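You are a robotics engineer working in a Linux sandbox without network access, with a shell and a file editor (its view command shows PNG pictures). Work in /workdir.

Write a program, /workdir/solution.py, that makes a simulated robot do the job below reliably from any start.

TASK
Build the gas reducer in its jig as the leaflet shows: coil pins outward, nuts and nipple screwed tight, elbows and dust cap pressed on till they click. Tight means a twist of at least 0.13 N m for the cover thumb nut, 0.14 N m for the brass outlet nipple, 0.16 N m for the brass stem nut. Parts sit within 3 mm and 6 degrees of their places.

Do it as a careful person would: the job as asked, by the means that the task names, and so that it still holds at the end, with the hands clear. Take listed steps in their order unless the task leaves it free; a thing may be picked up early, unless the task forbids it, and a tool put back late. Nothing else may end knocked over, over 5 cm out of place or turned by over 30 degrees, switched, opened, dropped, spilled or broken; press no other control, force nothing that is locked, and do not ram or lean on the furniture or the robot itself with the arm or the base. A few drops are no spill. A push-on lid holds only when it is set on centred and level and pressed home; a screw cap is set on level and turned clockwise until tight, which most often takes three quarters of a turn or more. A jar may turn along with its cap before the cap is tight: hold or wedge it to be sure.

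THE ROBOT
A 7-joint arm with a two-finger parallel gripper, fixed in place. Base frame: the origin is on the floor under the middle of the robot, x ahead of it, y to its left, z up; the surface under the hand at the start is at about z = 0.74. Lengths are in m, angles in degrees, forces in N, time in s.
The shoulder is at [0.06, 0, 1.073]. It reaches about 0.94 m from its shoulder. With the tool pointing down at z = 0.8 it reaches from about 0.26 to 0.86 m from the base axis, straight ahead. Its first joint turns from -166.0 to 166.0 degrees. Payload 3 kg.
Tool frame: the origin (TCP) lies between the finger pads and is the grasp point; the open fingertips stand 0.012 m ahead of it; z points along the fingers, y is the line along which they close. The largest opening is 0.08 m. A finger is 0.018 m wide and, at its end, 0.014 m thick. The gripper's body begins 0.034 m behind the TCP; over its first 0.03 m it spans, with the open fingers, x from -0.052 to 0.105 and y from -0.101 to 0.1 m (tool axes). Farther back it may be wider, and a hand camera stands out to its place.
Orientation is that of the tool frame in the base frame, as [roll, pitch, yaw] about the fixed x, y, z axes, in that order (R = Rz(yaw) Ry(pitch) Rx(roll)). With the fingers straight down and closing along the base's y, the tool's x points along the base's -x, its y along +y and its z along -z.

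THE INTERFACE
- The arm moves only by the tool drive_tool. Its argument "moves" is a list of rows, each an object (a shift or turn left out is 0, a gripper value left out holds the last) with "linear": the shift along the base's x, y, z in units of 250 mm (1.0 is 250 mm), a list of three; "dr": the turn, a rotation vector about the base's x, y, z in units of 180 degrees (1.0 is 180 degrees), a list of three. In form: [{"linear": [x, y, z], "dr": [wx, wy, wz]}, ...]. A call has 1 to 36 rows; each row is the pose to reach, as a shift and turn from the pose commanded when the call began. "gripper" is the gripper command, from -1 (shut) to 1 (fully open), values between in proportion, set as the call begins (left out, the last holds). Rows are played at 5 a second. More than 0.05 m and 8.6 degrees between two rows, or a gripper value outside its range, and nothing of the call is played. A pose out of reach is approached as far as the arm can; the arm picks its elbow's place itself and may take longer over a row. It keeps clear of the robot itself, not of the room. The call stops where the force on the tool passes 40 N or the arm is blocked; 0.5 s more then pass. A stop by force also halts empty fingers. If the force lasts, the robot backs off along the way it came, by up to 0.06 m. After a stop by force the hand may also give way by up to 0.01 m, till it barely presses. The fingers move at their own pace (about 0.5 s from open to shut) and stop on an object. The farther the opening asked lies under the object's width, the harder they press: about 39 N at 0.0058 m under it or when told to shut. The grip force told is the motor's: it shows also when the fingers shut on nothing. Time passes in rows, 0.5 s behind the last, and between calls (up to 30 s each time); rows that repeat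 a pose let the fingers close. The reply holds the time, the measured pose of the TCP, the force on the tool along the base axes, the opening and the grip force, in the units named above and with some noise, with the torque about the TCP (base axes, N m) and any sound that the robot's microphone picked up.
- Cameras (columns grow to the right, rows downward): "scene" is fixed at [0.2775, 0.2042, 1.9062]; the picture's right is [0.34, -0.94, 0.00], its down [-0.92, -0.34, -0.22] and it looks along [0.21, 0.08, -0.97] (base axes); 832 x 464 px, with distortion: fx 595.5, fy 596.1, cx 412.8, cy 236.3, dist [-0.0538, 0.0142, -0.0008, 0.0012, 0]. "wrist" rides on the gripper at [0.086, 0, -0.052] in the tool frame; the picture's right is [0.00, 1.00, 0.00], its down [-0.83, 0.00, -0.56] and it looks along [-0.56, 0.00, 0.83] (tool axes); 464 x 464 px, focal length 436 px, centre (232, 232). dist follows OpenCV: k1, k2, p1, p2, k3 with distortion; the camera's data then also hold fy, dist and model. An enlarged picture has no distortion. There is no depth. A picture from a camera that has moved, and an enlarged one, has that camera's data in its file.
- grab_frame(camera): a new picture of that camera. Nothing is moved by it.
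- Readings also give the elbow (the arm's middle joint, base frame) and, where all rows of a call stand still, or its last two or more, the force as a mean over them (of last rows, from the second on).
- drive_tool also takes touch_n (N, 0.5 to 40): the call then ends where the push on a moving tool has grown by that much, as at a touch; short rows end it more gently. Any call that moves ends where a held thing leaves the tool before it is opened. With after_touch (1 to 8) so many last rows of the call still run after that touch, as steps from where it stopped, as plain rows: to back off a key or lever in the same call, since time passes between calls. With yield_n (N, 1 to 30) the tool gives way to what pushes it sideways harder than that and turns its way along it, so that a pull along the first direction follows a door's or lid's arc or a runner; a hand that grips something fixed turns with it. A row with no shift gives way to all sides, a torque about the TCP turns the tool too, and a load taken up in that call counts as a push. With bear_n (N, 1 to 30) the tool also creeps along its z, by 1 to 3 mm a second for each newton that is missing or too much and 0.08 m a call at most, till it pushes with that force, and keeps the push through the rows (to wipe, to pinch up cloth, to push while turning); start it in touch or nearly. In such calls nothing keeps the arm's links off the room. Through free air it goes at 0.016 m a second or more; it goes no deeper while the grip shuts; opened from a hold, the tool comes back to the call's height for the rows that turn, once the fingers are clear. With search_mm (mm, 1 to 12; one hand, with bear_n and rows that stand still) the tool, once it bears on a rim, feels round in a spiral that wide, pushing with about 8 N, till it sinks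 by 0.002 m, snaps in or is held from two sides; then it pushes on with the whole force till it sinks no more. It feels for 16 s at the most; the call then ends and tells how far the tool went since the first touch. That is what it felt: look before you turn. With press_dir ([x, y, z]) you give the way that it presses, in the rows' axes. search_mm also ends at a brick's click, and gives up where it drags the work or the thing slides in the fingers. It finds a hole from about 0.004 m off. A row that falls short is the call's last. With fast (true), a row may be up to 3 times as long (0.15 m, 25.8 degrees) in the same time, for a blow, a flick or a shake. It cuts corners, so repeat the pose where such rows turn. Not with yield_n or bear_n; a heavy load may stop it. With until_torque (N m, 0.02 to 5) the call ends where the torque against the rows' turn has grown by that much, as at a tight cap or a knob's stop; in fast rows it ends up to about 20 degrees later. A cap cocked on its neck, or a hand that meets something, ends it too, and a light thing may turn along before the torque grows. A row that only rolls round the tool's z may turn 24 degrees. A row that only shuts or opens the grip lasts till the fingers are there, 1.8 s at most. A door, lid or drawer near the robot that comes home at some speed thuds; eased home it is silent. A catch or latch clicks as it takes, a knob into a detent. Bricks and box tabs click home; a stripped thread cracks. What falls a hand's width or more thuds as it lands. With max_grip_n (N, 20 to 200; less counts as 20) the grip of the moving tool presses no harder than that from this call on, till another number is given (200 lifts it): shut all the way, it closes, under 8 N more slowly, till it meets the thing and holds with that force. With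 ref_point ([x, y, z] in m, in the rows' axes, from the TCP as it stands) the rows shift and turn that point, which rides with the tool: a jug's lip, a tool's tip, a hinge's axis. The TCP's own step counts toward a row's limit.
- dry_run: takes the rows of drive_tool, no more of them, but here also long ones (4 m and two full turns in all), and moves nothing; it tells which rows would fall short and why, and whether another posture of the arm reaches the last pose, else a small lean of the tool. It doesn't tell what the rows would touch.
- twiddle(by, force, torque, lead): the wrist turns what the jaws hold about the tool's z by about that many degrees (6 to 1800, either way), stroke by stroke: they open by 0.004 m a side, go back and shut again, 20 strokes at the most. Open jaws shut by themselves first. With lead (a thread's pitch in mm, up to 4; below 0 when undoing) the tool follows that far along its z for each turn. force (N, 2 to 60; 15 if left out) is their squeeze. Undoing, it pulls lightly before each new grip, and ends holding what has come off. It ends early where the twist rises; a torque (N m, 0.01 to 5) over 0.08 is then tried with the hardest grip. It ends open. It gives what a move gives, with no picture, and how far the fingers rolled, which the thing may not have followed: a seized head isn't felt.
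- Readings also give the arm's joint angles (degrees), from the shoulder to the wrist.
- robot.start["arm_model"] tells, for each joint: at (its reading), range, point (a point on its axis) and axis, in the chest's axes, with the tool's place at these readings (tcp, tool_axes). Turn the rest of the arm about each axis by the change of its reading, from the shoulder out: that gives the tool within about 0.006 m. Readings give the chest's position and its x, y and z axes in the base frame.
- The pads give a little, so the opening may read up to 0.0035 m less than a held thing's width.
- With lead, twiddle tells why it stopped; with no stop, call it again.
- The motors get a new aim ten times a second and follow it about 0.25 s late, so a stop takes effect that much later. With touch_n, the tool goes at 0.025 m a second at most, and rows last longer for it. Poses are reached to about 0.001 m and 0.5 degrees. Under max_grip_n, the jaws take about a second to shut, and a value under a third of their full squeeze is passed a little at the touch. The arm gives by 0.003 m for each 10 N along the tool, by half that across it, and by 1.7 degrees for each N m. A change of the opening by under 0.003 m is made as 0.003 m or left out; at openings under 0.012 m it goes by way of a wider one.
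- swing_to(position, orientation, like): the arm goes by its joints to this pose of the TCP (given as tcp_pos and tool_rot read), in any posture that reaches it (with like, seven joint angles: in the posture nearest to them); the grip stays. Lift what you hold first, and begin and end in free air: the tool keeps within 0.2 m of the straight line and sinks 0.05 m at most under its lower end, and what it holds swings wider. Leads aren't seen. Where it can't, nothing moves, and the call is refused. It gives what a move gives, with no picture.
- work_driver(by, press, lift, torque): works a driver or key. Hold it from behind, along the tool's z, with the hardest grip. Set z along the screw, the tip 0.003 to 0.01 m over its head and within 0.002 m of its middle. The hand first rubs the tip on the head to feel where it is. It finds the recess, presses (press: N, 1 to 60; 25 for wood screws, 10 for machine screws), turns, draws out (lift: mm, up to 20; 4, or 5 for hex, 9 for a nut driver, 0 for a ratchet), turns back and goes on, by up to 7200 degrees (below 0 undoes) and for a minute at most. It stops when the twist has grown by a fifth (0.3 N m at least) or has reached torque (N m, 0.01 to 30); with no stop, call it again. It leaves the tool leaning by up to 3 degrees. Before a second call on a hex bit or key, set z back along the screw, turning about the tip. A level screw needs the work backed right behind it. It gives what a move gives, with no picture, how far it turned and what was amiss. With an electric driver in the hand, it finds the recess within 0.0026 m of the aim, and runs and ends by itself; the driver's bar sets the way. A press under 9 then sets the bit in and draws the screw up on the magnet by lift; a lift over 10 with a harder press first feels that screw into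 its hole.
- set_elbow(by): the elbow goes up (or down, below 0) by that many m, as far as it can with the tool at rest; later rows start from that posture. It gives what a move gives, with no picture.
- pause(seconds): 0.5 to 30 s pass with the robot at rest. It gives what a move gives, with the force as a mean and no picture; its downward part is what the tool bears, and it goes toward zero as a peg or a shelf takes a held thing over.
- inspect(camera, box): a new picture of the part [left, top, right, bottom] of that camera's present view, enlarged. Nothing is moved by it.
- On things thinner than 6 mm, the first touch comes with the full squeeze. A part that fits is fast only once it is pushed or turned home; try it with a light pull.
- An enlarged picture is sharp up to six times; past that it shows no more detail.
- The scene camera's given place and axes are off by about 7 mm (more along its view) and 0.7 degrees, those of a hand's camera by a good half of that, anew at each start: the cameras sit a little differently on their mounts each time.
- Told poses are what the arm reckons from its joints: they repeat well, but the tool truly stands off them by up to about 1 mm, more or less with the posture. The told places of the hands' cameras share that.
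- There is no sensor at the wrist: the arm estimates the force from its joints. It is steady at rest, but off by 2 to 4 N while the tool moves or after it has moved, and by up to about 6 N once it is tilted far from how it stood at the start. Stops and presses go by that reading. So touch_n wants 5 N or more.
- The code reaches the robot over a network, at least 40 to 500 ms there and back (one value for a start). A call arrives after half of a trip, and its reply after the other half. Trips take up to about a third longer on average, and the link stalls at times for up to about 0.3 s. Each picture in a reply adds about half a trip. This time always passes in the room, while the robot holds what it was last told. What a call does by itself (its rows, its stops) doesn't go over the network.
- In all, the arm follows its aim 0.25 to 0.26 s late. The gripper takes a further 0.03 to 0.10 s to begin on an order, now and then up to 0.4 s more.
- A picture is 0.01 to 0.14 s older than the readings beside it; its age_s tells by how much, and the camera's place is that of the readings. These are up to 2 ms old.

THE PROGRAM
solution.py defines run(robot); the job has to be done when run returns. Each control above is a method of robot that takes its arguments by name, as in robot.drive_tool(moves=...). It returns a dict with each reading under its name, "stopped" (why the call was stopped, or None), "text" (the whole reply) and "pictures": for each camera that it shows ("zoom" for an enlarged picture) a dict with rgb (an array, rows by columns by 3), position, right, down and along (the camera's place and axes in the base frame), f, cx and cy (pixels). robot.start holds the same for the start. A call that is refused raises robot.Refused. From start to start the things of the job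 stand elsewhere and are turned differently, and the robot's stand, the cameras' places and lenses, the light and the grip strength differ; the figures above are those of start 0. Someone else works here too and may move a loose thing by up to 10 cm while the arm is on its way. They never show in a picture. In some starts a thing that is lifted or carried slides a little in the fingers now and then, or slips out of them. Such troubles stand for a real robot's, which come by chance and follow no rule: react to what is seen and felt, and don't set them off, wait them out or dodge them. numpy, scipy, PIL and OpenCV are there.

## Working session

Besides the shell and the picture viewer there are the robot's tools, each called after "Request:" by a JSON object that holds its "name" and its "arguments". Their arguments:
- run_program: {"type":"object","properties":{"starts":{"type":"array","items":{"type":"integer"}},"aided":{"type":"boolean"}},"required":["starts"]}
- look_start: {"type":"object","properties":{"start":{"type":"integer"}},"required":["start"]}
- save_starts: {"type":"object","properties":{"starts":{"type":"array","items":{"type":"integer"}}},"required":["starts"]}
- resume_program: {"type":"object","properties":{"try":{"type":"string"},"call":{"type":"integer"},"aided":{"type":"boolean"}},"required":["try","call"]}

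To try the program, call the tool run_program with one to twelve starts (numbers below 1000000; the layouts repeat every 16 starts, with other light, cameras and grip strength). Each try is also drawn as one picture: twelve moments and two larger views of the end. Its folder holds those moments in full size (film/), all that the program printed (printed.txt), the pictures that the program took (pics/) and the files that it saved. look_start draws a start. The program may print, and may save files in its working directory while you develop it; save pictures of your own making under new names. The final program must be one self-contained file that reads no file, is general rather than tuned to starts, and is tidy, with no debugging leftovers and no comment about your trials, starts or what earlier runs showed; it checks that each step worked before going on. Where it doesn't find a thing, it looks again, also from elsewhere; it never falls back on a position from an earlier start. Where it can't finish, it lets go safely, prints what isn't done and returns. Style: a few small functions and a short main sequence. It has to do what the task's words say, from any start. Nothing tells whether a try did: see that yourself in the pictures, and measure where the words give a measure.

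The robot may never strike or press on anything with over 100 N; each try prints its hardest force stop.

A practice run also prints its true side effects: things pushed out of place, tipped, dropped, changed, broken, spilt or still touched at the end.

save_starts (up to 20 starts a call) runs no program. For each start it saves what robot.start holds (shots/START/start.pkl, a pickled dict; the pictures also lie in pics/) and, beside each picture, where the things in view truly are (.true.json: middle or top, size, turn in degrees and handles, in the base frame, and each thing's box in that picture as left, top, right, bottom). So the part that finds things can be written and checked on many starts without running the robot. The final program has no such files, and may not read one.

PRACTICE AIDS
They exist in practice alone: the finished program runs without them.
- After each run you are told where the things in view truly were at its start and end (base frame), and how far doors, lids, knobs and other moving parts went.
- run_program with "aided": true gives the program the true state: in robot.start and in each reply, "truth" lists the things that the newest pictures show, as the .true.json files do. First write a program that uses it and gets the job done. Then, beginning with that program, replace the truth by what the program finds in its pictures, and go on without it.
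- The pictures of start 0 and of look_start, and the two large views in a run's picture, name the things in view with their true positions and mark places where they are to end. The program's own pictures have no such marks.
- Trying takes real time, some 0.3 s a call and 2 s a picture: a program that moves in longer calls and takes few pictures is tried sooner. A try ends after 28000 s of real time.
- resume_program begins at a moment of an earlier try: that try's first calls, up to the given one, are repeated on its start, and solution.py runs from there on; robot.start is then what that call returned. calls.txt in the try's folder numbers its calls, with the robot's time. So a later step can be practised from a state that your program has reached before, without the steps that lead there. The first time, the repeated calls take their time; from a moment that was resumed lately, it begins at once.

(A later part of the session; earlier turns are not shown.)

```bash
cd /workdir; cat src/e_arm.py src/f_bench.py
```

```text
# ---------------------------------------------------------------- the arm

SHOULDER = np.array([60.0, 0.0, 1073.0])
TWIST = -45
STEP = 8.4


def azimuth(pose):
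    return heading(pose[:3, 3] - SHOULDER)


def twist(tool):
    """About where the wrist's last joint stands for this tool pose."""
    return azimuth(tool) - leaning(tool)[0]


def polar(radius, bearing, z=0.0):
    """A point given by its distance and direction from the arm's first axis."""
    return apply(shift(*SHOULDER[:2]) @ turn(z=bearing), (radius, 0, z))


def strain(tool):
    """How awkward a tool pose is for the arm with its elbow up: under 1 is easy, 10 or more out of the question."""
    tip, point = tool[:3, 3], tool[:3, 2]
    ahead = out = unit((tip - SHOULDER) * (1, 1, 0))
    for _ in range(4):
        wrist = tip - 207 * point - 88 * out - SHOULDER
        reach, ahead = norm(wrist), unit(wrist * (1, 1, 0))
        bend = np.arccos(np.clip((reach ** 2 + 392.8 ** 2 - 326.6 ** 2) / (2 * 392.8 * reach), -1, 1))
        slope = np.arcsin(wrist[2] / reach) - bend - np.radians(12.1)
        forearm = ahead * np.cos(slope) + (0, 0, np.sin(slope))
        level = unit(np.cross(point, (-ahead[1], ahead[0], 0)))
        out = unit(forearm - (forearm @ point) * point)
        out *= np.sign(out @ level + 0.2)
    roll, flex = angle(out, level), angle(forearm, point) * np.sign(out @ forearm)
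    spin = np.degrees(np.arctan2(out @ tool[:3, 1], -out @ tool[:3, 0]))
    shares = [(reach - 660) / 45, (300 - reach) / 90, -flex / 30, (flex - 100) / 50, (roll - 20) / 85,
              (35 - flex) * roll / 1200, (abs(wrap(spin - TWIST)) - 75) / 78]
    return 10 * sum(max(share, 0) ** 4 for share in shares)


class Arm:
    """The robot in this program's units. `pose` is the tool's measured pose and `aim` the commanded one."""

    def __init__(self, robot):
        self.robot, self.correction, self.clicks = robot, np.eye(4), 0
        self.read(robot.start)
        self.mount = inv(self.pose) @ self.view().told

    def read(self, reply):
        self.pose = shift(*1000 * np.array(reply['tcp_pos']))
        self.pose[:3, :3] = Rotation.from_euler('xyz', reply['tool_rot'], degrees=True).as_matrix()
        self.aim, self.gap, self.joints = self.pose, 1000 * reply['finger_gap'], reply['joint angles']
        self.holding = reply['gripper_force'] > 10 and self.gap > 3
        self.clicks += 'snap' in reply['text']
        self.stopped = reply.get('stopped') or 'out of reach' * ('out of reach' in reply['text'])
        if 'left the tool' in self.stopped:
            raise Trouble('the part slipped out of the fingers')

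    def rows(self, poses):
        return [{'linear': ((pose - self.aim)[:3, 3] / 250).tolist(), 'dr': (turn_of(pose @ inv(self.aim)) / 180).tolist()}
                for pose in poses]

    def drive(self, poses, gap=None, **options):
        """Plays poses as rows, in as many calls as it takes."""
        if gap is not None:
            options['gripper'] = float(np.clip(gap / 40 - 1, -1, 1))
        for start in range(0, len(poses), 20):
            some = poses[start:start + 20]
            self.read(self.robot.drive_tool(moves=self.rows(some), **options))
            if self.stopped:
                break
            off = self.pose @ inv(some[-1])
            if norm((self.pose - some[-1])[:3, 3]) < 3 and 'bear_n' not in options:
                self.aim = shift(*0.25 * (self.pose - some[-1])[:3, 3]) @ some[-1]
                self.aim[:3, :3] = turn(*0.25 * turn_of(off))[:3, :3] @ some[-1][:3, :3]

    def path(self, stops, stride=45):
        """Poses a row apart from the aim through these stops, around the robot; the wrist turns as its joint allows."""
        def numbers(pose):
            return np.array([norm((pose[:3, 3] - SHOULDER)[:2]), azimuth(pose), pose[2, 3], *leaning(pose)])

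        poses, a = [], numbers(self.aim)
        wrist = self.joints[6] + wrap(twist(self.aim) - self.joints[6])
        for stop in stops:
            step = numbers(stop) - a
            step[3] = wrap(step[3])
            if abs(step[3]) > 10 and abs(over := wrist + step[1] - step[3] - TWIST) > 180:
                step[3] += 360 * np.sign(over)
            length = norm([step[0], np.radians(step[1]) * (a[0] + max(step[0], 0)), step[2]])
            count = int(max(length / stride, np.abs(step[3:]).sum() / STEP)) + 1
            poses += [shift(*polar(*p[:3])) @ downward(*p[3:]) for p in np.linspace(a, a + step, count + 1)[1:]]
            wrist, a = wrist + step[1] - step[3], a + step
        return poses

    def go(self, *stops, rest=2, gap=None):
        poses = self.path(stops)
        self.drive(poses + poses[-1:] * rest, gap)
        if self.stopped:
            raise Trouble(f'the arm was stopped: {self.stopped}')

    def feel(self, goal):
        """Goes to the goal or till something is touched; returns how far it stayed short."""
        self.drive(self.path([goal], 2.5), touch_n=8)
        return norm((self.pose - goal)[:3, 3])

    def grip(self, gap):
        self.drive([self.aim] * 2, gap)
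        if self.stopped:
            self.drive([self.aim] * 2, gap)

    def reaches(self, stops):
        poses = self.path(stops)
        poses = poses[::-1][::len(poses) // 30 + 1][::-1]
        return 'every row is in reach' in self.robot.dry_run(moves=self.rows(poses))['text']

    def relax(self, drift=30):
        """Brings the wrist back when it has flipped over, and the elbow up when it has drifted that far to the side."""
        if abs(self.joints[4]) > 100:
            self.drive(self.path([raised(self.aim, 150)]))
            bearing = float(azimuth(self.aim))
            self.read(self.robot.swing_to(position=(polar(420, bearing, 1060) / 1000).tolist(),
                                          orientation=[180, 0, wrap(bearing + 180)], like=[bearing, -20, 0, 140, 0, 50, 0]))
        elif max(abs(self.joints[2]), abs(self.joints[4])) > drift:
            self.read(self.robot.set_elbow(by=0.2))

    def aiming(self, point, yaw, pitch, distance):
        """The tool pose from which the camera sees a point that far away, just over the fingers."""
        tool = downward(yaw, pitch)
        return shift(*point - apply(tool @ self.mount, (0, -0.093 * distance, distance))) @ tool

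    def view(self, centre=None, radius=0.0):
        """A picture from the wrist camera, enlarged around a point if one is given."""
        if centre is None:
            return View(self.robot.grab_frame(camera='wrist')['pictures']['wrist'], self.correction)
        x, y, depth = apply(inv(self.pose @ self.mount @ self.correction), centre)
        half = np.clip(436 * radius / depth, 40, 232)
        u, v = np.clip(232 + 436 * np.array([x, y]) / depth, half, 464 - half)
        reply = self.robot.inspect(camera='wrist', box=[float(n) for n in (u - half, v - half, u + half, v + half)])
        return View(reply['pictures']['zoom'], self.correction)


# ---------------------------------------------------------------- what is where, and how the hand gets there

PITCHES = (0, 12, -12, 24, -24, 30, 36, -36, 44, 50)


@dataclass(eq=False)
class Thing:
    """One part at its pose."""
    part: Part
    pose: np.ndarray
    match: float = 1.0
    fitted: bool = False
    held: np.ndarray = None

    def shape(self):
        return self.part.shape.at(self.pose)

    def points(self):
        return apply(self.pose, self.part.points)

    def middle(self):
        return apply(self.pose, self.part.middle)


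class Relief:
    """The height of whatever stands on each square millimetre of the bench."""

    def __init__(self, level, heights):
        self.level, self.heights = level, heights

    @staticmethod
    def cells(points):
        return tuple(np.clip(np.round(points[:, :2]).astype(int) + 1200, 0, 2399).T)

    def plus(self, points):
        heights = self.heights.copy()
        for offset in ring(1.2, 0, 6):
            np.maximum.at(heights, self.cells(points + offset), points[:, 2].astype(np.float32))
        return Relief(self.level, heights)

    def clearance(self, pose, points):
        points = apply(pose, points)
        return float((points[:, 2] - self.heights[self.cells(points)]).min())

    def under(self, view, pixel):
        """The point that a pixel looks at."""
        points = np.array([view.on_level(pixel, z) for z in np.arange(self.level + 110, self.level - 2, -2)])
        return points[np.argmax(points[:, 2] <= self.heights[self.cells(points)])]


@dataclass(order=True)
class Carry:
    """A way to move a thing: the tool's pose for taking it, its pose and width in the fingers, and where it goes."""
    effort: float
    tool: np.ndarray = field(compare=False)
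    held: np.ndarray = field(compare=False)
    width: float = field(compare=False)
    target: np.ndarray = field(compare=False)
    unchecked: np.ndarray = field(compare=False, default=None)

    def end(self):
        return self.target @ inv(self.held)


def opening(width):
    return int(min(width + 7, 80))


def grasps(thing):
    """The ways to pinch a thing: (effort, tool, the variant of its pose, width, point between the pads)."""
    part = thing.part
    for pose, (rank, (width, point, line)), side in itertools.product(part.variants(thing.pose), enumerate(part.pinches), (1, -1)):
        line, point = side * pose[:3, :3] @ line, apply(pose, point)
        if abs(line[2]) < 0.14:
            level = shift(*point) @ downward(heading(line) - 90, 0, np.degrees(np.arcsin(line[2])))
            for pitch in PITCHES:
                yield 2 * rank + abs(pitch) / 10 + 10 * abs(line[2]), level @ turn(y=pitch) @ shift(z=-3), pose, width, point


def lifted(tool, hand, relief, margin=1):
    """The tool's pose, raised as far as it takes for these points of the hand to be clear of everything."""
    return raised(tool, max(0, margin - relief.clearance(tool, hand)))


def on_pads(point):
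    return abs(point[0]) < 8 and point[2] < 11.9


def carries(thing, targets, relief, lean):
    """The ways to bring a thing to one of the targets with the tool leaning at most so much there, the best first."""
    queue, here, targets = [], relief.plus(thing.points()), np.reshape(targets, (-1, 4, 4))
    margin = 1 if thing.part.height > 3 else -0.7
    for effort, tool, pose, width, point in grasps(thing):
        ends = targets @ inv(pose) @ tool
        leans = np.degrees(np.arccos(np.clip(-ends[:, 2, 2], -1, 1)))
        if not (leans < lean).any() or (more := strain(tool)) > 10:
            continue
        tool = lifted(tool, hand_points(opening(width)), here, margin)
        if on_pads(point := apply(inv(tool), point)):
            efforts = effort + more + leans / 10 + abs(wrap(heading(ends[:, :3, 1].T) - heading(tool[:3, 1]))) / 200
            queue += [Carry(efforts[i], tool, inv(tool) @ pose, width, targets[i], point) for i in np.flatnonzero(leans < lean)]
    heapq.heapify(queue)
    while queue:
        way = heapq.heappop(queue)
        if way.unchecked is None:
            yield way
        elif (more := strain(way.end())) < 10:
            slip = inv(way.end()) @ lifted(way.end(), hand_points(opening(way.width), way.width), relief, margin)
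            tool, point = way.tool @ slip, apply(inv(slip), way.unchecked)
            if on_pads(point) and here.clearance(tool, hand_points(opening(way.width))) > margin - 0.5:
                effort = way.effort + more + norm(point - (0, 0, 3)) / 4
                heapq.heappush(queue, Carry(effort, tool, inv(slip) @ way.held, way.width, way.target))


def route(arm, goal, relief, load=NOTHING):
    """Stops that lead to the goal: straight up, across, and straight down. A wrist that has to spin does so upright."""
    def upright(pose):
        out = (pose[:3, 3] - SHOULDER) * (1, 1, 0)
        return shift(*pose[:3, 3] - unit(out) * max(0, norm(out) - 750)) @ downward(leaning(pose)[0])

    spins = abs(wrap(twist(goal) - twist(arm.aim))) > 30
    stops = [arm.aim, upright(arm.aim), upright(goal), goal] if spins else [arm.aim, goal]
    points = np.vstack([hand_points(80)[::3], load])
    top = max(pose[2, 3] - min(relief.clearance(pose, points) - 25, apply(pose, points)[:, 2].min() - relief.level - 45)
              for pose in arm.path(stops, 15))
    return [raised(stop, max(0, top - stop[2, 3])) for stop in stops] + [goal]
```

```bash
cd /workdir; cat src/g_seeing.py
```

```text
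# ---------------------------------------------------------------- finding things

CELL = 4
CHART = (600, 600)
SPOTS = [polar(radius, bearing) for radius, step in ((390, 32), (690, 21)) for bearing in range(-130, 140, step)]
OTHER_SPOTS = [polar(radius, bearing) for radius, step in ((300, 30), (540, 20), (840, 16)) for bearing in range(-120, 130, step)]


def chart_cells(points):
    """Where points lie on a chart, which is a coarse map of the bench."""
    return tuple(np.moveaxis(np.clip((points[..., :2] + 1200) // CELL, 0, 599).astype(int), -1, 0))


def chart_point(cell):
    return np.append((np.array(cell) + 0.5) * CELL - 1200, 0)


def overview(point):
    """A tool pose, high over everything, from which the camera looks down on a point of the bench."""
    out, radii = (point - SHOULDER)[:2], (250, 390, 660, 890)
    place = polar(np.interp(norm(out), radii, (330, 420, 580, 640)), heading(out), 1060)
    return shift(*place) @ downward(heading(out), np.interp(norm(out), radii, (35, 30, 15, 5)))


def patches(mask, least):
    """The connected patches of a mask that have at least so many pixels, the largest first."""
    _, labels, stats, _ = cv2.connectedComponentsWithStats(mask.astype(np.uint8))
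    return [labels == i for i in np.argsort(-stats[:, 4]) if i and stats[i, 4] >= least]


def best_rectangle(bare, length, width, open_side=False):
    """The pose of the rectangle on a chart that is least bare inside and most bare around; its +y side may be open."""
    found, (x, y) = [], (np.indices((131, 131)) - 65) * CELL
    for yaw in range(0, 360 if open_side else 180, 2):
        u, v, _ = np.moveaxis(apply(turn(z=-yaw), np.stack([x, y, 0 * x], -1)), -1, 0)
        beyond = np.maximum(abs(u) - length / 2, abs(v) - width / 2)
        inside, rim = (beyond < 0) & (beyond > -25), (beyond >= 0) & (beyond < 12) & ((v < 0) | (not open_side))
        score = cv2.filter2D(np.float32(bare), -1, rim / rim.sum() - inside / inside.sum())
        found.append((score.max(), yaw, chart_point(np.unravel_index(score.argmax(), CHART))))
    _, yaw, middle = max(found, key=lambda triple: triple[0])
    return shift(*middle) @ turn(z=yaw)


def overlay(view, patch, thing, reach):
    """Slides a thing level to where it best fills a patch of the picture; returns how well, and the thing there."""
    scale = view.scale(thing.middle())
    mask = view.cover(apply(thing.pose, thing.part.shape.skin(round(min(0.9 / scale, 1.2), 1) + 0.1)))
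    padded = np.pad(np.float32(patch), span := int(reach * scale) + 1)
    inside, around = (cv2.matchTemplate(padded, np.float32(m), cv2.TM_CCORR) for m in (mask, grown(mask, 5 * scale) & ~mask))
    score = inside / (mask.sum() + around + 1)
    step = np.array(cv2.minMaxLoc(score)[3]) - span
    moved = view.on_level(view.project(thing.middle()) + step, thing.middle()[2]) - thing.middle()
    return float(score.max()), Thing(thing.part, shift(*moved) @ thing.pose)


def coloured(tints, colour, least=-9.0):
    """Which of these tints a part of this colour may show; they must have at least so much of its depth."""
    off, way = tints - GREY, np.subtract(colour, GREY)
    depth = np.clip(off @ way / (way @ way + 1e-9), 0.6, 2.2)
    return (norm(off - depth[..., None] * way, axis=-1) < 0.17 + 0.15 * norm(way)) & (off @ way >= least * way @ way)


def guesses(view, patch, green, level):
    """Things that would make about this patch in the picture, each with how well it fills it, the best first."""
    pixel, radius = cv2.minEnclosingCircle(np.float32(view.grid[patch]))
    radius /= view.scale(view.on_level(pixel, level))
    found = []
    for part in PARTS:
        possible = coloured(view.tint[patch] - green, part.colour).mean() > 0.25 and part.radius > 0.45 * radius
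        for rest in part.rests if possible else ():
            if norm(apply(rest, part.points)[:, :2], axis=1).max() > 1.8 * radius:
                continue
            at = view.on_level(pixel, level + apply(rest, part.middle)[2])
            period = part.period if abs(rest[2, 2]) > 0.99 else 360
            for sector in range(0, period, 90):
                yaws = range(sector, min(period, sector + 90), 6 if part.radius > 25 else 15)
                things = [Thing(part, shift(*at[:2], level) @ turn(z=yaw) @ rest) for yaw in yaws]
                found.append(max((overlay(view, patch, thing, 0.6 * radius) for thing in things), key=lambda pair: pair[0]))
    return sorted(found, key=lambda pair: -pair[0])


def settle(view, thing, reach, others):
    """Fits a thing that rests within reach of its pose to the picture; returns it with the share of edges that match."""
    part, centre = thing.part, shift(*thing.middle())
    poses = [centre @ turn(z=a) @ inv(centre) @ thing.pose for a in (0, -3, 3, -6, 6)] + part.lookalikes(thing.pose)
    fits = [measure(view, part.shape, pose, shift(*apply(pose, part.middle)), (1, 1, 0.02, 0.01, 0.01, 4), others)
            for pose in scan(view.coarser(160), part.shape, poses, part.middle, reach, others)[:2]]
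    return Thing(part, *max(fits, key=lambda pair: pair[1], default=(thing.pose, 0.0)))


def propped(view, thing, others):
    """A thing that matches poorly as it is may lean on something; returns the better of the two fits."""
    part, centre, points = thing.part, shift(*thing.middle()), thing.points()
    tips = [centre @ turn(*way) @ inv(centre) for way in ring(13, 0, 8)]
    poses = [raised(tip, points[:, 2].min() - apply(tip, points)[:, 2].min()) @ thing.pose for tip in tips]
    fits = [measure(view, part.shape, pose, shift(*apply(pose, part.middle)), (1, 1, 0.7, 5, 5, 5), others)
            for pose in scan(view.coarser(160), part.shape, poses, part.middle, 6, others)[:3]]
    return Thing(part, *max(fits + [(thing.pose, thing.match)], key=lambda pair: pair[1] + 0.1 * (pair[0] is thing.pose)))


def refit(view, thing, others):
    """Fits a thing that should be at its pose to the picture; another pose near by has to match clearly better."""
    part, frame = thing.part, view.facing(thing.middle())
    poses = [frame @ shift(z=deeper) @ turn(x=tipped) @ inv(frame) @ thing.pose for deeper in (0, -4, 4, -8, 8) for tipped in (0, -8, 8)]
    poses += part.lookalikes(thing.pose) if part.period < 360 else []
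    starts = scan(view.coarser(200), part.shape, poses, part.middle, 10, others, frame[:3, 2])
    fits = [measure(view, part.shape, thing.pose, frame, (1, 1, 0.05, 1, 1, 1), others)]
    fits += [measure(view, part.shape, pose, frame, (1, 1, 1, 3, 2, 2), others) for pose in starts[:2]]
    return Thing(part, *max(fits, key=lambda pair: pair[1] + 0.07 * (pair is fits[0])))


def tumbled(view, part, ground, green):
    """Fits a part that lies any way round on or over a point to the picture: tries many poses and varies the best."""
    def worth(pixels, match):
        """A match counts for more the more pixels of the part's colour lie within its outline."""
        hull = cv2.fillConvexPoly(np.zeros(own.shape, np.uint8), cv2.convexHull(np.int32(np.round(pixels))), 1)
        return match ** 1.5 * (hull & own).sum()

    def best(poses, reach):
        return scan(small, part.shape, poses, part.middle, reach, worth=worth)

    def varied(pose, by):
        spin = turn(z=DICE.choice([0, 0, 180, DICE.uniform(0, 360)]))
        pose = pose @ shift(*part.middle) @ turn(*DICE.normal(0, by, 3)) @ spin @ shift(*-part.middle)
        return shift(*DICE.normal(0, by) * view.facing(ground)[:3, 2]) @ pose

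    small, ways = view.coarser(112), [np.eye(4)] + part.lying
    own = coloured(small.tint - green, part.colour, 0.6)
    stencil = View({**small.picture, 'rgb': np.dstack([100 + 10 * own] * 3)})
    small.edginess = (small.edginess * grown(own, 1) + stencil.edginess) / 2
    turns = [turn(*DICE.normal(0, DICE.choice([10, 30, 60]), 2)) @ turn(z=yaw) @ ways[DICE.integers(len(ways))]
             for yaw in DICE.uniform(0, 360, 1500)]
    turns = [way for way in turns if way[2, 2] > min(0, min(rest[2, 2] for rest in ways) - 0.5)]
    middles = [view.on_level(view.project(ground), ground[2] + z) for z in DICE.uniform(-15, 25 + part.radius / 2, len(turns))]
    poses = best([shift(*middle) @ way @ shift(*-part.middle) for middle, way in zip(middles, turns)], 0.7 * part.radius + 4)[:16]
    for by in (8, 5, 3):
        poses = [kept for pose in poses for kept in best([pose] + [varied(pose, by) for _ in range(15)], 5)[:1]]
    things = [Thing(part, *measure(view, part.shape, pose, view.facing(apply(pose, part.middle)), (2, 2, 12, 10, 10, 10)))
              for pose in best(poses, 1)[:8]]
    things = [thing for thing in things if own[small.cover(thing.points())].sum() > 0.4 * small.cover(thing.points()).sum()]
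    return max(things, key=lambda thing: worth(small.project(thing.points()), thing.match), default=Thing(part, np.eye(4), 0.0))


def in_depth(thing, own, other):
    """One picture leaves open how far away a thing is; this fits it to that one and to another from the side."""
    part, sight = thing.part, own.facing(thing.middle())[:3, 2]
    poses = [shift(*deeper * sight) @ pose for deeper in range(-30, 31, 2) for pose in [thing.pose] + part.lookalikes(thing.pose)]
    centre = (scan(other.coarser(160), part.shape, poses, part.middle, 1) + [thing.pose])[0] @ shift(*part.middle)
    x, match = fit([(v, part.shape, lambda x, v=v: inv(v.pose) @ centre @ nudge(x) @ shift(*-part.middle)) for v in (own, other)],
                   (2, 2, 2, 6, 6, 6))
    return Thing(part, centre @ nudge(x) @ shift(*-part.middle), match)


def changes(view, before, region, size):
    """Pixels in a region around which a picture has edges that an earlier one from the same place has not."""
    fresh = (view.edginess - [cv2.dilate(layer, np.ones((5, 5))) for layer in before.edginess]).max(0)
    score = cv2.GaussianBlur(np.float32((fresh > 0.4) & region), (0, 0), 0.8 * size) * size
    for _ in range(3):
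        _, most, _, pixel = cv2.minMaxLoc(score)
        if most > 0.2:
            yield pixel
        cv2.circle(score, pixel, int(2 * size), 0, -1)


class Bench:
    """What is known about the bench: its top, the fixtures, the parts, and other things that are in the way."""

    def __init__(self, arm):
        self.arm, self.level, self.green = arm, 740.0, np.array([-0.25, -0.16])
        self.bare, self.clutter = np.zeros(CHART, bool), np.ones(CHART, bool)
        self.fixtures, self.portraits, self.things = {}, {}, []

    def top(self):
        """The chart of the whole top: the hull of what was seen bare."""
        chart, cells = np.zeros(CHART, np.uint8), cv2.findNonZero(np.uint8(grown(grown(self.bare, -3), 3)))
        return (chart if cells is None else cv2.fillConvexPoly(chart, cv2.convexHull(cells), 1)) > 0

    def shapes(self, without=None):
        return join([shape.at(pose) for shape, pose in self.fixtures.items()]
                    + [thing.shape() for thing in self.things if thing is not without])

    def hiding(self, without=None):
        return self.shapes(without) + fingers(self.arm.gap).at(self.arm.pose)

    def relief(self, without=None):
        ground = np.kron(np.float32(self.level + 40 * (self.clutter & grown(self.top(), -1))), np.ones((CELL, CELL), np.float32))
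        return Relief(self.level, ground).plus(self.shapes(without).skin(1.2))

    def look_from(self, tool):
        """Brings the open hand to this pose, or as near to it as is safe and in reach."""
        arm, relief = self.arm, self.relief()
        for drift in (55, 0):
            try:
                arm.relax(drift)
                return arm.go(*route(arm, lifted(tool, hand_points(80), relief, 10), relief), gap=80)
            except Trouble:
                if arm.stopped != 'out of reach':
                    raise

    def busy(self, view):
        """The pixels that do not have the top's colour."""
        return norm(view.tint - self.green, axis=2) > 0.15

    def strange(self, view):
        """The pixels on the top that show something other than the top itself and the known things."""
        ground = view.on_level(view.grid, self.level)
        scale = view.scale(view.on_level(view.centre, self.level))
        known = view.cover(self.shapes().skin(1.2), 2.5 * scale + 1) | view.cover(LEAFLET.at(self.fixtures[LEAFLET]).skin(1.2), 10 * scale)
        return self.busy(view) & grown(self.top(), -2)[chart_cells(ground)] & ~known

    def chart(self, view):
        greenish = view.tint[(view.tint < (-0.1, -0.02)).all(2)]
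        if len(greenish) > 30000:
            self.green = np.median(greenish, axis=0)
        self.bare[chart_cells(view.on_level(view.grid[grown(~self.busy(view), -2)], self.level))] = True
        return view

    def sweep(self, spots):
        """Goes over those spots that lie on or near the top, always to the nearest, and yields a picture of each."""
        spots = [(spot, overview(spot)) for spot in spots]
        while True:
            near = grown(self.top(), 20)
            choice = [i for i, (spot, _) in enumerate(spots) if near[chart_cells(spot)] or not near.any()]
            if not choice:
                return
            self.look_from(spots.pop(min(choice, key=lambda i: norm((spots[i][1] - self.arm.pose)[:3, 3])))[1])
            yield self.chart(self.arm.view())

    def locate(self, shape, outline, turns, views):
        """The pose of a fixture whose base plate has about this outline on the chart."""
        plate = shape.solids[0][0]
        middle = (plate.low + plate.high) / 2
        view = min(views, key=lambda v: norm(v.project(raised(outline, self.level)[:3, 3]) - v.centre))
        poses = [raised(outline, self.level) @ turn(z=a + b) @ shift(*-middle[:2]) for a in turns for b in (-3, 0, 3)]
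        pose = scan(view, shape, poses, middle, 15)[0]
        return measure(view, shape, pose, pose, (2, 2, 0.05, 0.01, 0.01, 2))

    def view_jig(self, yaw, pitch):
        """A picture of the whole jig."""
        self.look_from(self.arm.aiming(apply(self.fixtures[JIG], (0, -20, 40)), yaw, pitch, 270))
        return self.arm.view()

    def calibrate(self):
        """Fits the jig's pose and the camera's true place on the hand to pictures of the jig from all sides."""
        arm, jig = self.arm, self.fixtures[JIG]
        views = [self.view_jig(azimuth(jig) + yaw, pitch) for yaw, pitch in ((0, 30), (-75, 0), (45, 0), (165, 0))]
        sights = [(v, JIG, lambda x, v=v: inv(v.told @ nudge(x[6:])) @ jig @ nudge(x)) for v in views]
        x, match = fit(sights, (5, 5, 5, 0.2, 0.2, 2, 3, 3, 4, 0.4, 0.4, 0.4), (5, 4, 3, 2, 1.4, 1, 0.6, 0.4, 0.3))
        if match < 0.3:
            raise Trouble('the jig does not look as it should')
        self.fixtures[JIG], arm.correction = jig @ nudge(x), nudge(x[6:])
        self.level = self.fixtures[JIG][2, 3]

    def track(self, *riding):
        """Measures the casting anew, as it has some play in the jig, and returns the picture.

        The fitted things and these go along with it.
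        """
        jig = self.fixtures[JIG]
        view = self.view_jig(azimuth(jig) + 30, 25)
        others = join(thing.shape() for thing in self.things) + fingers(80).at(self.arm.pose)
        pose, match = measure(view, CASTING, jig, jig, (1.6, 1.6, 0.02, 0.01, 0.01, 1), others.around(jig[:3, 3], 300))
        if match > 0.2:
            self.fixtures[JIG] = pose
            for thing in self.things:
                if thing.fitted or thing in riding:
                    thing.pose = pose @ inv(jig) @ thing.pose
        return view

    def recognise(self, centre, radius):
        """The part that lies about this point, from an enlarged picture; None if nothing there is one."""
        view = self.arm.view(centre, radius + 9)
        small, others = view.coarser(112), self.hiding().around(centre, radius + 150)
        strange = self.strange(small)
        patch = strange & (norm(small.grid - small.project(centre), axis=2) < (radius + 3) * small.scale(centre))
        found = guesses(small, patch, self.green, self.level) if patch.sum() > 20 else []
        things = [settle(view, guess, 6, others) for fill, guess in found[:12] if fill > max(0.3, found[0][0] - 0.35)]
        for thing in things:
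            thing.match *= overlay(small, strange, thing, 0)[0] ** 0.5
        best = max((thing for thing in things if thing.match > 0.1), key=lambda thing: thing.match, default=None)
        if best and best.match < 0.35 and others.around(best.middle(), best.part.radius + 3).solids:
            best = propped(view, best, others)
        if not best or best.match < 0.22:
            return None
        if best.part is GASKET and best.pose[2, 3] > self.level + 6:
            poses = [shift(*best.pose[:2, 3], self.level) @ turn(z=a) for a in range(0, 180, 3)]
            self.fixtures[GASKET_REST] = scan(small, GASKET_REST, poses, np.zeros(3), 60)[0]
        return best

    def take_stock(self, view):
        """Forgets the things that have gone from this picture, makes out the new ones, and charts what else is there."""
        open_view = ~view.cover(fingers(self.arm.gap).at(self.arm.pose).skin(0.3), 4)
        whole, bare = grown(np.pad(open_view, 1), -4)[1:-1, 1:-1], open_view & ~grown(self.busy(view), 3)
        self.things = [thing for thing in self.things if thing.fitted or not
                       (bare & (mask := view.cover(thing.points()))).sum() > 0.4 * mask.sum() + 20]
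        strange, tried = self.strange(view) & open_view, np.zeros_like(bare)
        while found := patches(grown(strange & ~tried, 1), 90):
            pixel, radius = cv2.minEnclosingCircle(np.float32(view.grid[found[0]]))
            centre, before = view.on_level(pixel, self.level + 8), (strange & found[0]).sum()
            radius /= view.scale(centre)
            if 6 < radius < 110 and whole[found[0]].all() and (thing := self.recognise(centre, radius)):
                self.things.append(thing)
                strange &= self.strange(view)
                if thing.part.radius > 60:
                    self.portraits[thing] = view
            if (strange & found[0]).sum() > 0.8 * before:
                tried |= found[0]
        cells = chart_cells(view.on_level(view.grid, self.level))
        for mask in [open_view] + patches(strange, 90):
            self.clutter[cells[0][mask], cells[1][mask]] = mask is not open_view

    def inspect(self, thing):
        """Where a thing in the fingers or in a fixture is, measured against the fixtures that show beside it."""
        middle, reach = thing.middle(), thing.part.radius + 12
        view, others = self.arm.view(middle, reach), self.hiding(thing).around(middle, 200)
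        fixed = (CASTING.at(self.fixtures[JIG]) + RACK.at(self.fixtures[RACK])).around(middle, reach + 10)
        drift, match = measure(view, fixed, np.eye(4), view.facing(middle), (1, 1, 0.05, 0.01, 0.01, 0.01), others + thing.shape())
        return refit(View(view.picture, inv(view.told) @ inv(drift) @ view.pose) if match > 0.25 else view, thing, others)

    def check_rack(self):
        """Measures the rack anew, as it is light and may have been shifted."""
        self.look_from(overview(self.fixtures[RACK][:3, 3]))
        self.portraits[RACK] = self.arm.view()
        pose, match = self.locate(RACK, raised(self.fixtures[RACK], -self.level), [0], [self.portraits[RACK]])
        if match > 0.3:
            self.fixtures[RACK] = pose

    def loose(self, part):
        return [thing for thing in self.things if thing.part is part and not thing.fitted]

    def forget(self, thing):
        """Forgets where a thing is; the gasket's rest goes with the gasket, as the two are made out together."""
        self.things.remove(thing)
        if thing.part is GASKET and GASKET_REST in self.fixtures:
            self.clutter[chart_cells(GASKET_REST.at(self.fixtures.pop(GASKET_REST)).skin(1.2))] = True

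    def second_look(self, thing, first):
        """Fits a thing to the picture in which it was found and to a nearer one from the side."""
        arm, part, sight = self.arm, thing.part, first.facing(thing.middle())
        tools = [arm.aiming(thing.middle(), azimuth(sight) + yaw, pitch, 170 + part.radius)
                 for yaw in range(-60, 121, 30) for pitch in (0, 12, 24, 34)]
        self.look_from(min(tools, key=lambda tool: strain(tool) + abs(angle((tool @ arm.mount)[:3, 2], sight[:3, 2]) - 20)))
        second = arm.view(thing.middle(), part.radius + 15)
        anew = tumbled(second, part, thing.middle() - 12 * UP, self.green)
        return max(in_depth(thing, first, second), in_depth(anew, second, first), key=lambda thing: thing.match)

    def hiding_places(self, part):
        """Goes to where a fallen part may be, and yields each point: new things on old ones, odd things on the top."""
        relief = self.relief()
        hosts = {shape: shape.at(pose) for shape, pose in self.fixtures.items()}
        hosts |= {thing: thing.shape() for thing in self.things if not thing.fitted}
        for host, before in self.portraits.items():
            if host in hosts:
                self.look_from(before.told @ inv(self.arm.mount))
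                view, skin = self.arm.view(), hosts[host].skin(1.2)
                size = part.radius * view.scale(skin.mean(0))
                for pixel in changes(view, before, view.cover(skin, size + 3), size):
                    yield relief.under(view, pixel)
                if host is RACK and part in PEGS:
                    yield (self.fixtures[RACK] @ PEGS[part])[:3, 3]
        for point in self.doubtful()[:4]:
            self.look_from(overview(point))
            yield point + self.level * UP

    def plausible(self, thing):
        """Whether a thing matches well, is no known one, and neither floats nor lies inside something."""
        points = thing.points()
        return (thing.match > (0.45 if thing.part in PEGS else 0.28) and self.shapes().contains(points, -2).mean() < 0.35
                and points[:, 2].min() > self.level - 5 and self.relief().clearance(np.eye(4), points) < 6
                and all(norm(other.middle() - thing.middle()) > 10 for other in self.things if other.part is thing.part))

    def rummage(self, part):
        """Looks for a part that lies any way round, on a fixture or against something."""
        found = [(tumbled(zoom := self.arm.view(point, 1.5 * part.radius + 8), part, point, self.green), zoom)
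                 for point in self.hiding_places(part)]
        for thing, zoom in sorted(found, key=lambda pair: -pair[0].match)[:4]:
            if thing.match > 0.26 and self.plausible(thing := self.second_look(thing, zoom)):
                self.things.append(thing)
                self.look_from(overview(thing.middle()))
                return self.take_stock(self.arm.view())

    def doubtful(self):
        """The places in reach where there is something that has not been made out."""
        middles = [chart_point(np.argwhere(patch).mean(0)) for patch in patches(self.clutter & grown(self.top(), -2), 8)]
        return [point for point in middles if norm((point - SHOULDER)[:2]) < 920]

    def search(self, part, count=1, near=()):
        """Looks for parts of a kind till so many are known: at these places, on the fixtures, then all over the bench."""
        def look(spots):
            views = self.sweep(spots)
            while len(self.loose(part)) < count and (view := next(views, None)):
                self.take_stock(view)

        look(near)
        look(self.doubtful())
        if len(self.loose(part)) < count:
            self.rummage(part)
        for spots in (lambda: SPOTS, self.doubtful, lambda: OTHER_SPOTS, self.doubtful):
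            look(spots())
        return self.loose(part)

    def find_fixtures(self, views):
        """Finds the leaflet, the jig and the rack in these pictures, and learns how the camera sits."""
        def find_leaflet():
            self.fixtures[LEAFLET] = raised(best_rectangle(self.bare, 426, 100, True), self.level) @ shift(y=-52)

        find_leaflet()
        self.fixtures[JIG], _ = self.locate(JIG, best_rectangle(self.bare, 249, 221), (0, 90, 180, 270), views)
        self.calibrate()
        self.bare[:] = False
        views = [self.chart(View(view.picture, self.arm.correction)) for view in views]
        find_leaflet()
        bare = self.bare.copy()
        bare[chart_cells(JIG.at(self.fixtures[JIG]).skin(1.2))] = True
        self.fixtures[RACK], match = self.locate(RACK, best_rectangle(bare, 220, 110), (0, 180), views)
        if match < 0.3:
            raise Trouble('the rack does not look as it should')

    def survey(self):
        """Finds the fixtures and takes stock of the parts."""
        views = [self.chart(self.arm.view())]
        for spots in (SPOTS, OTHER_SPOTS, SPOTS):
            views = list(self.sweep(spots)) + views
            try:
                self.find_fixtures(views)
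                break
            except Trouble as trouble:
                print(f'Looking again, since {trouble}.')
        else:
            raise Trouble('the jig and the rack are not to be found')
        self.things += [Thing(part, self.fixtures[RACK] @ peg) for part, peg in PEGS.items()]
        for view in self.sweep(SPOTS):
            self.take_stock(view)
        self.check_rack()
        self.portraits[JIG] = self.track()
```

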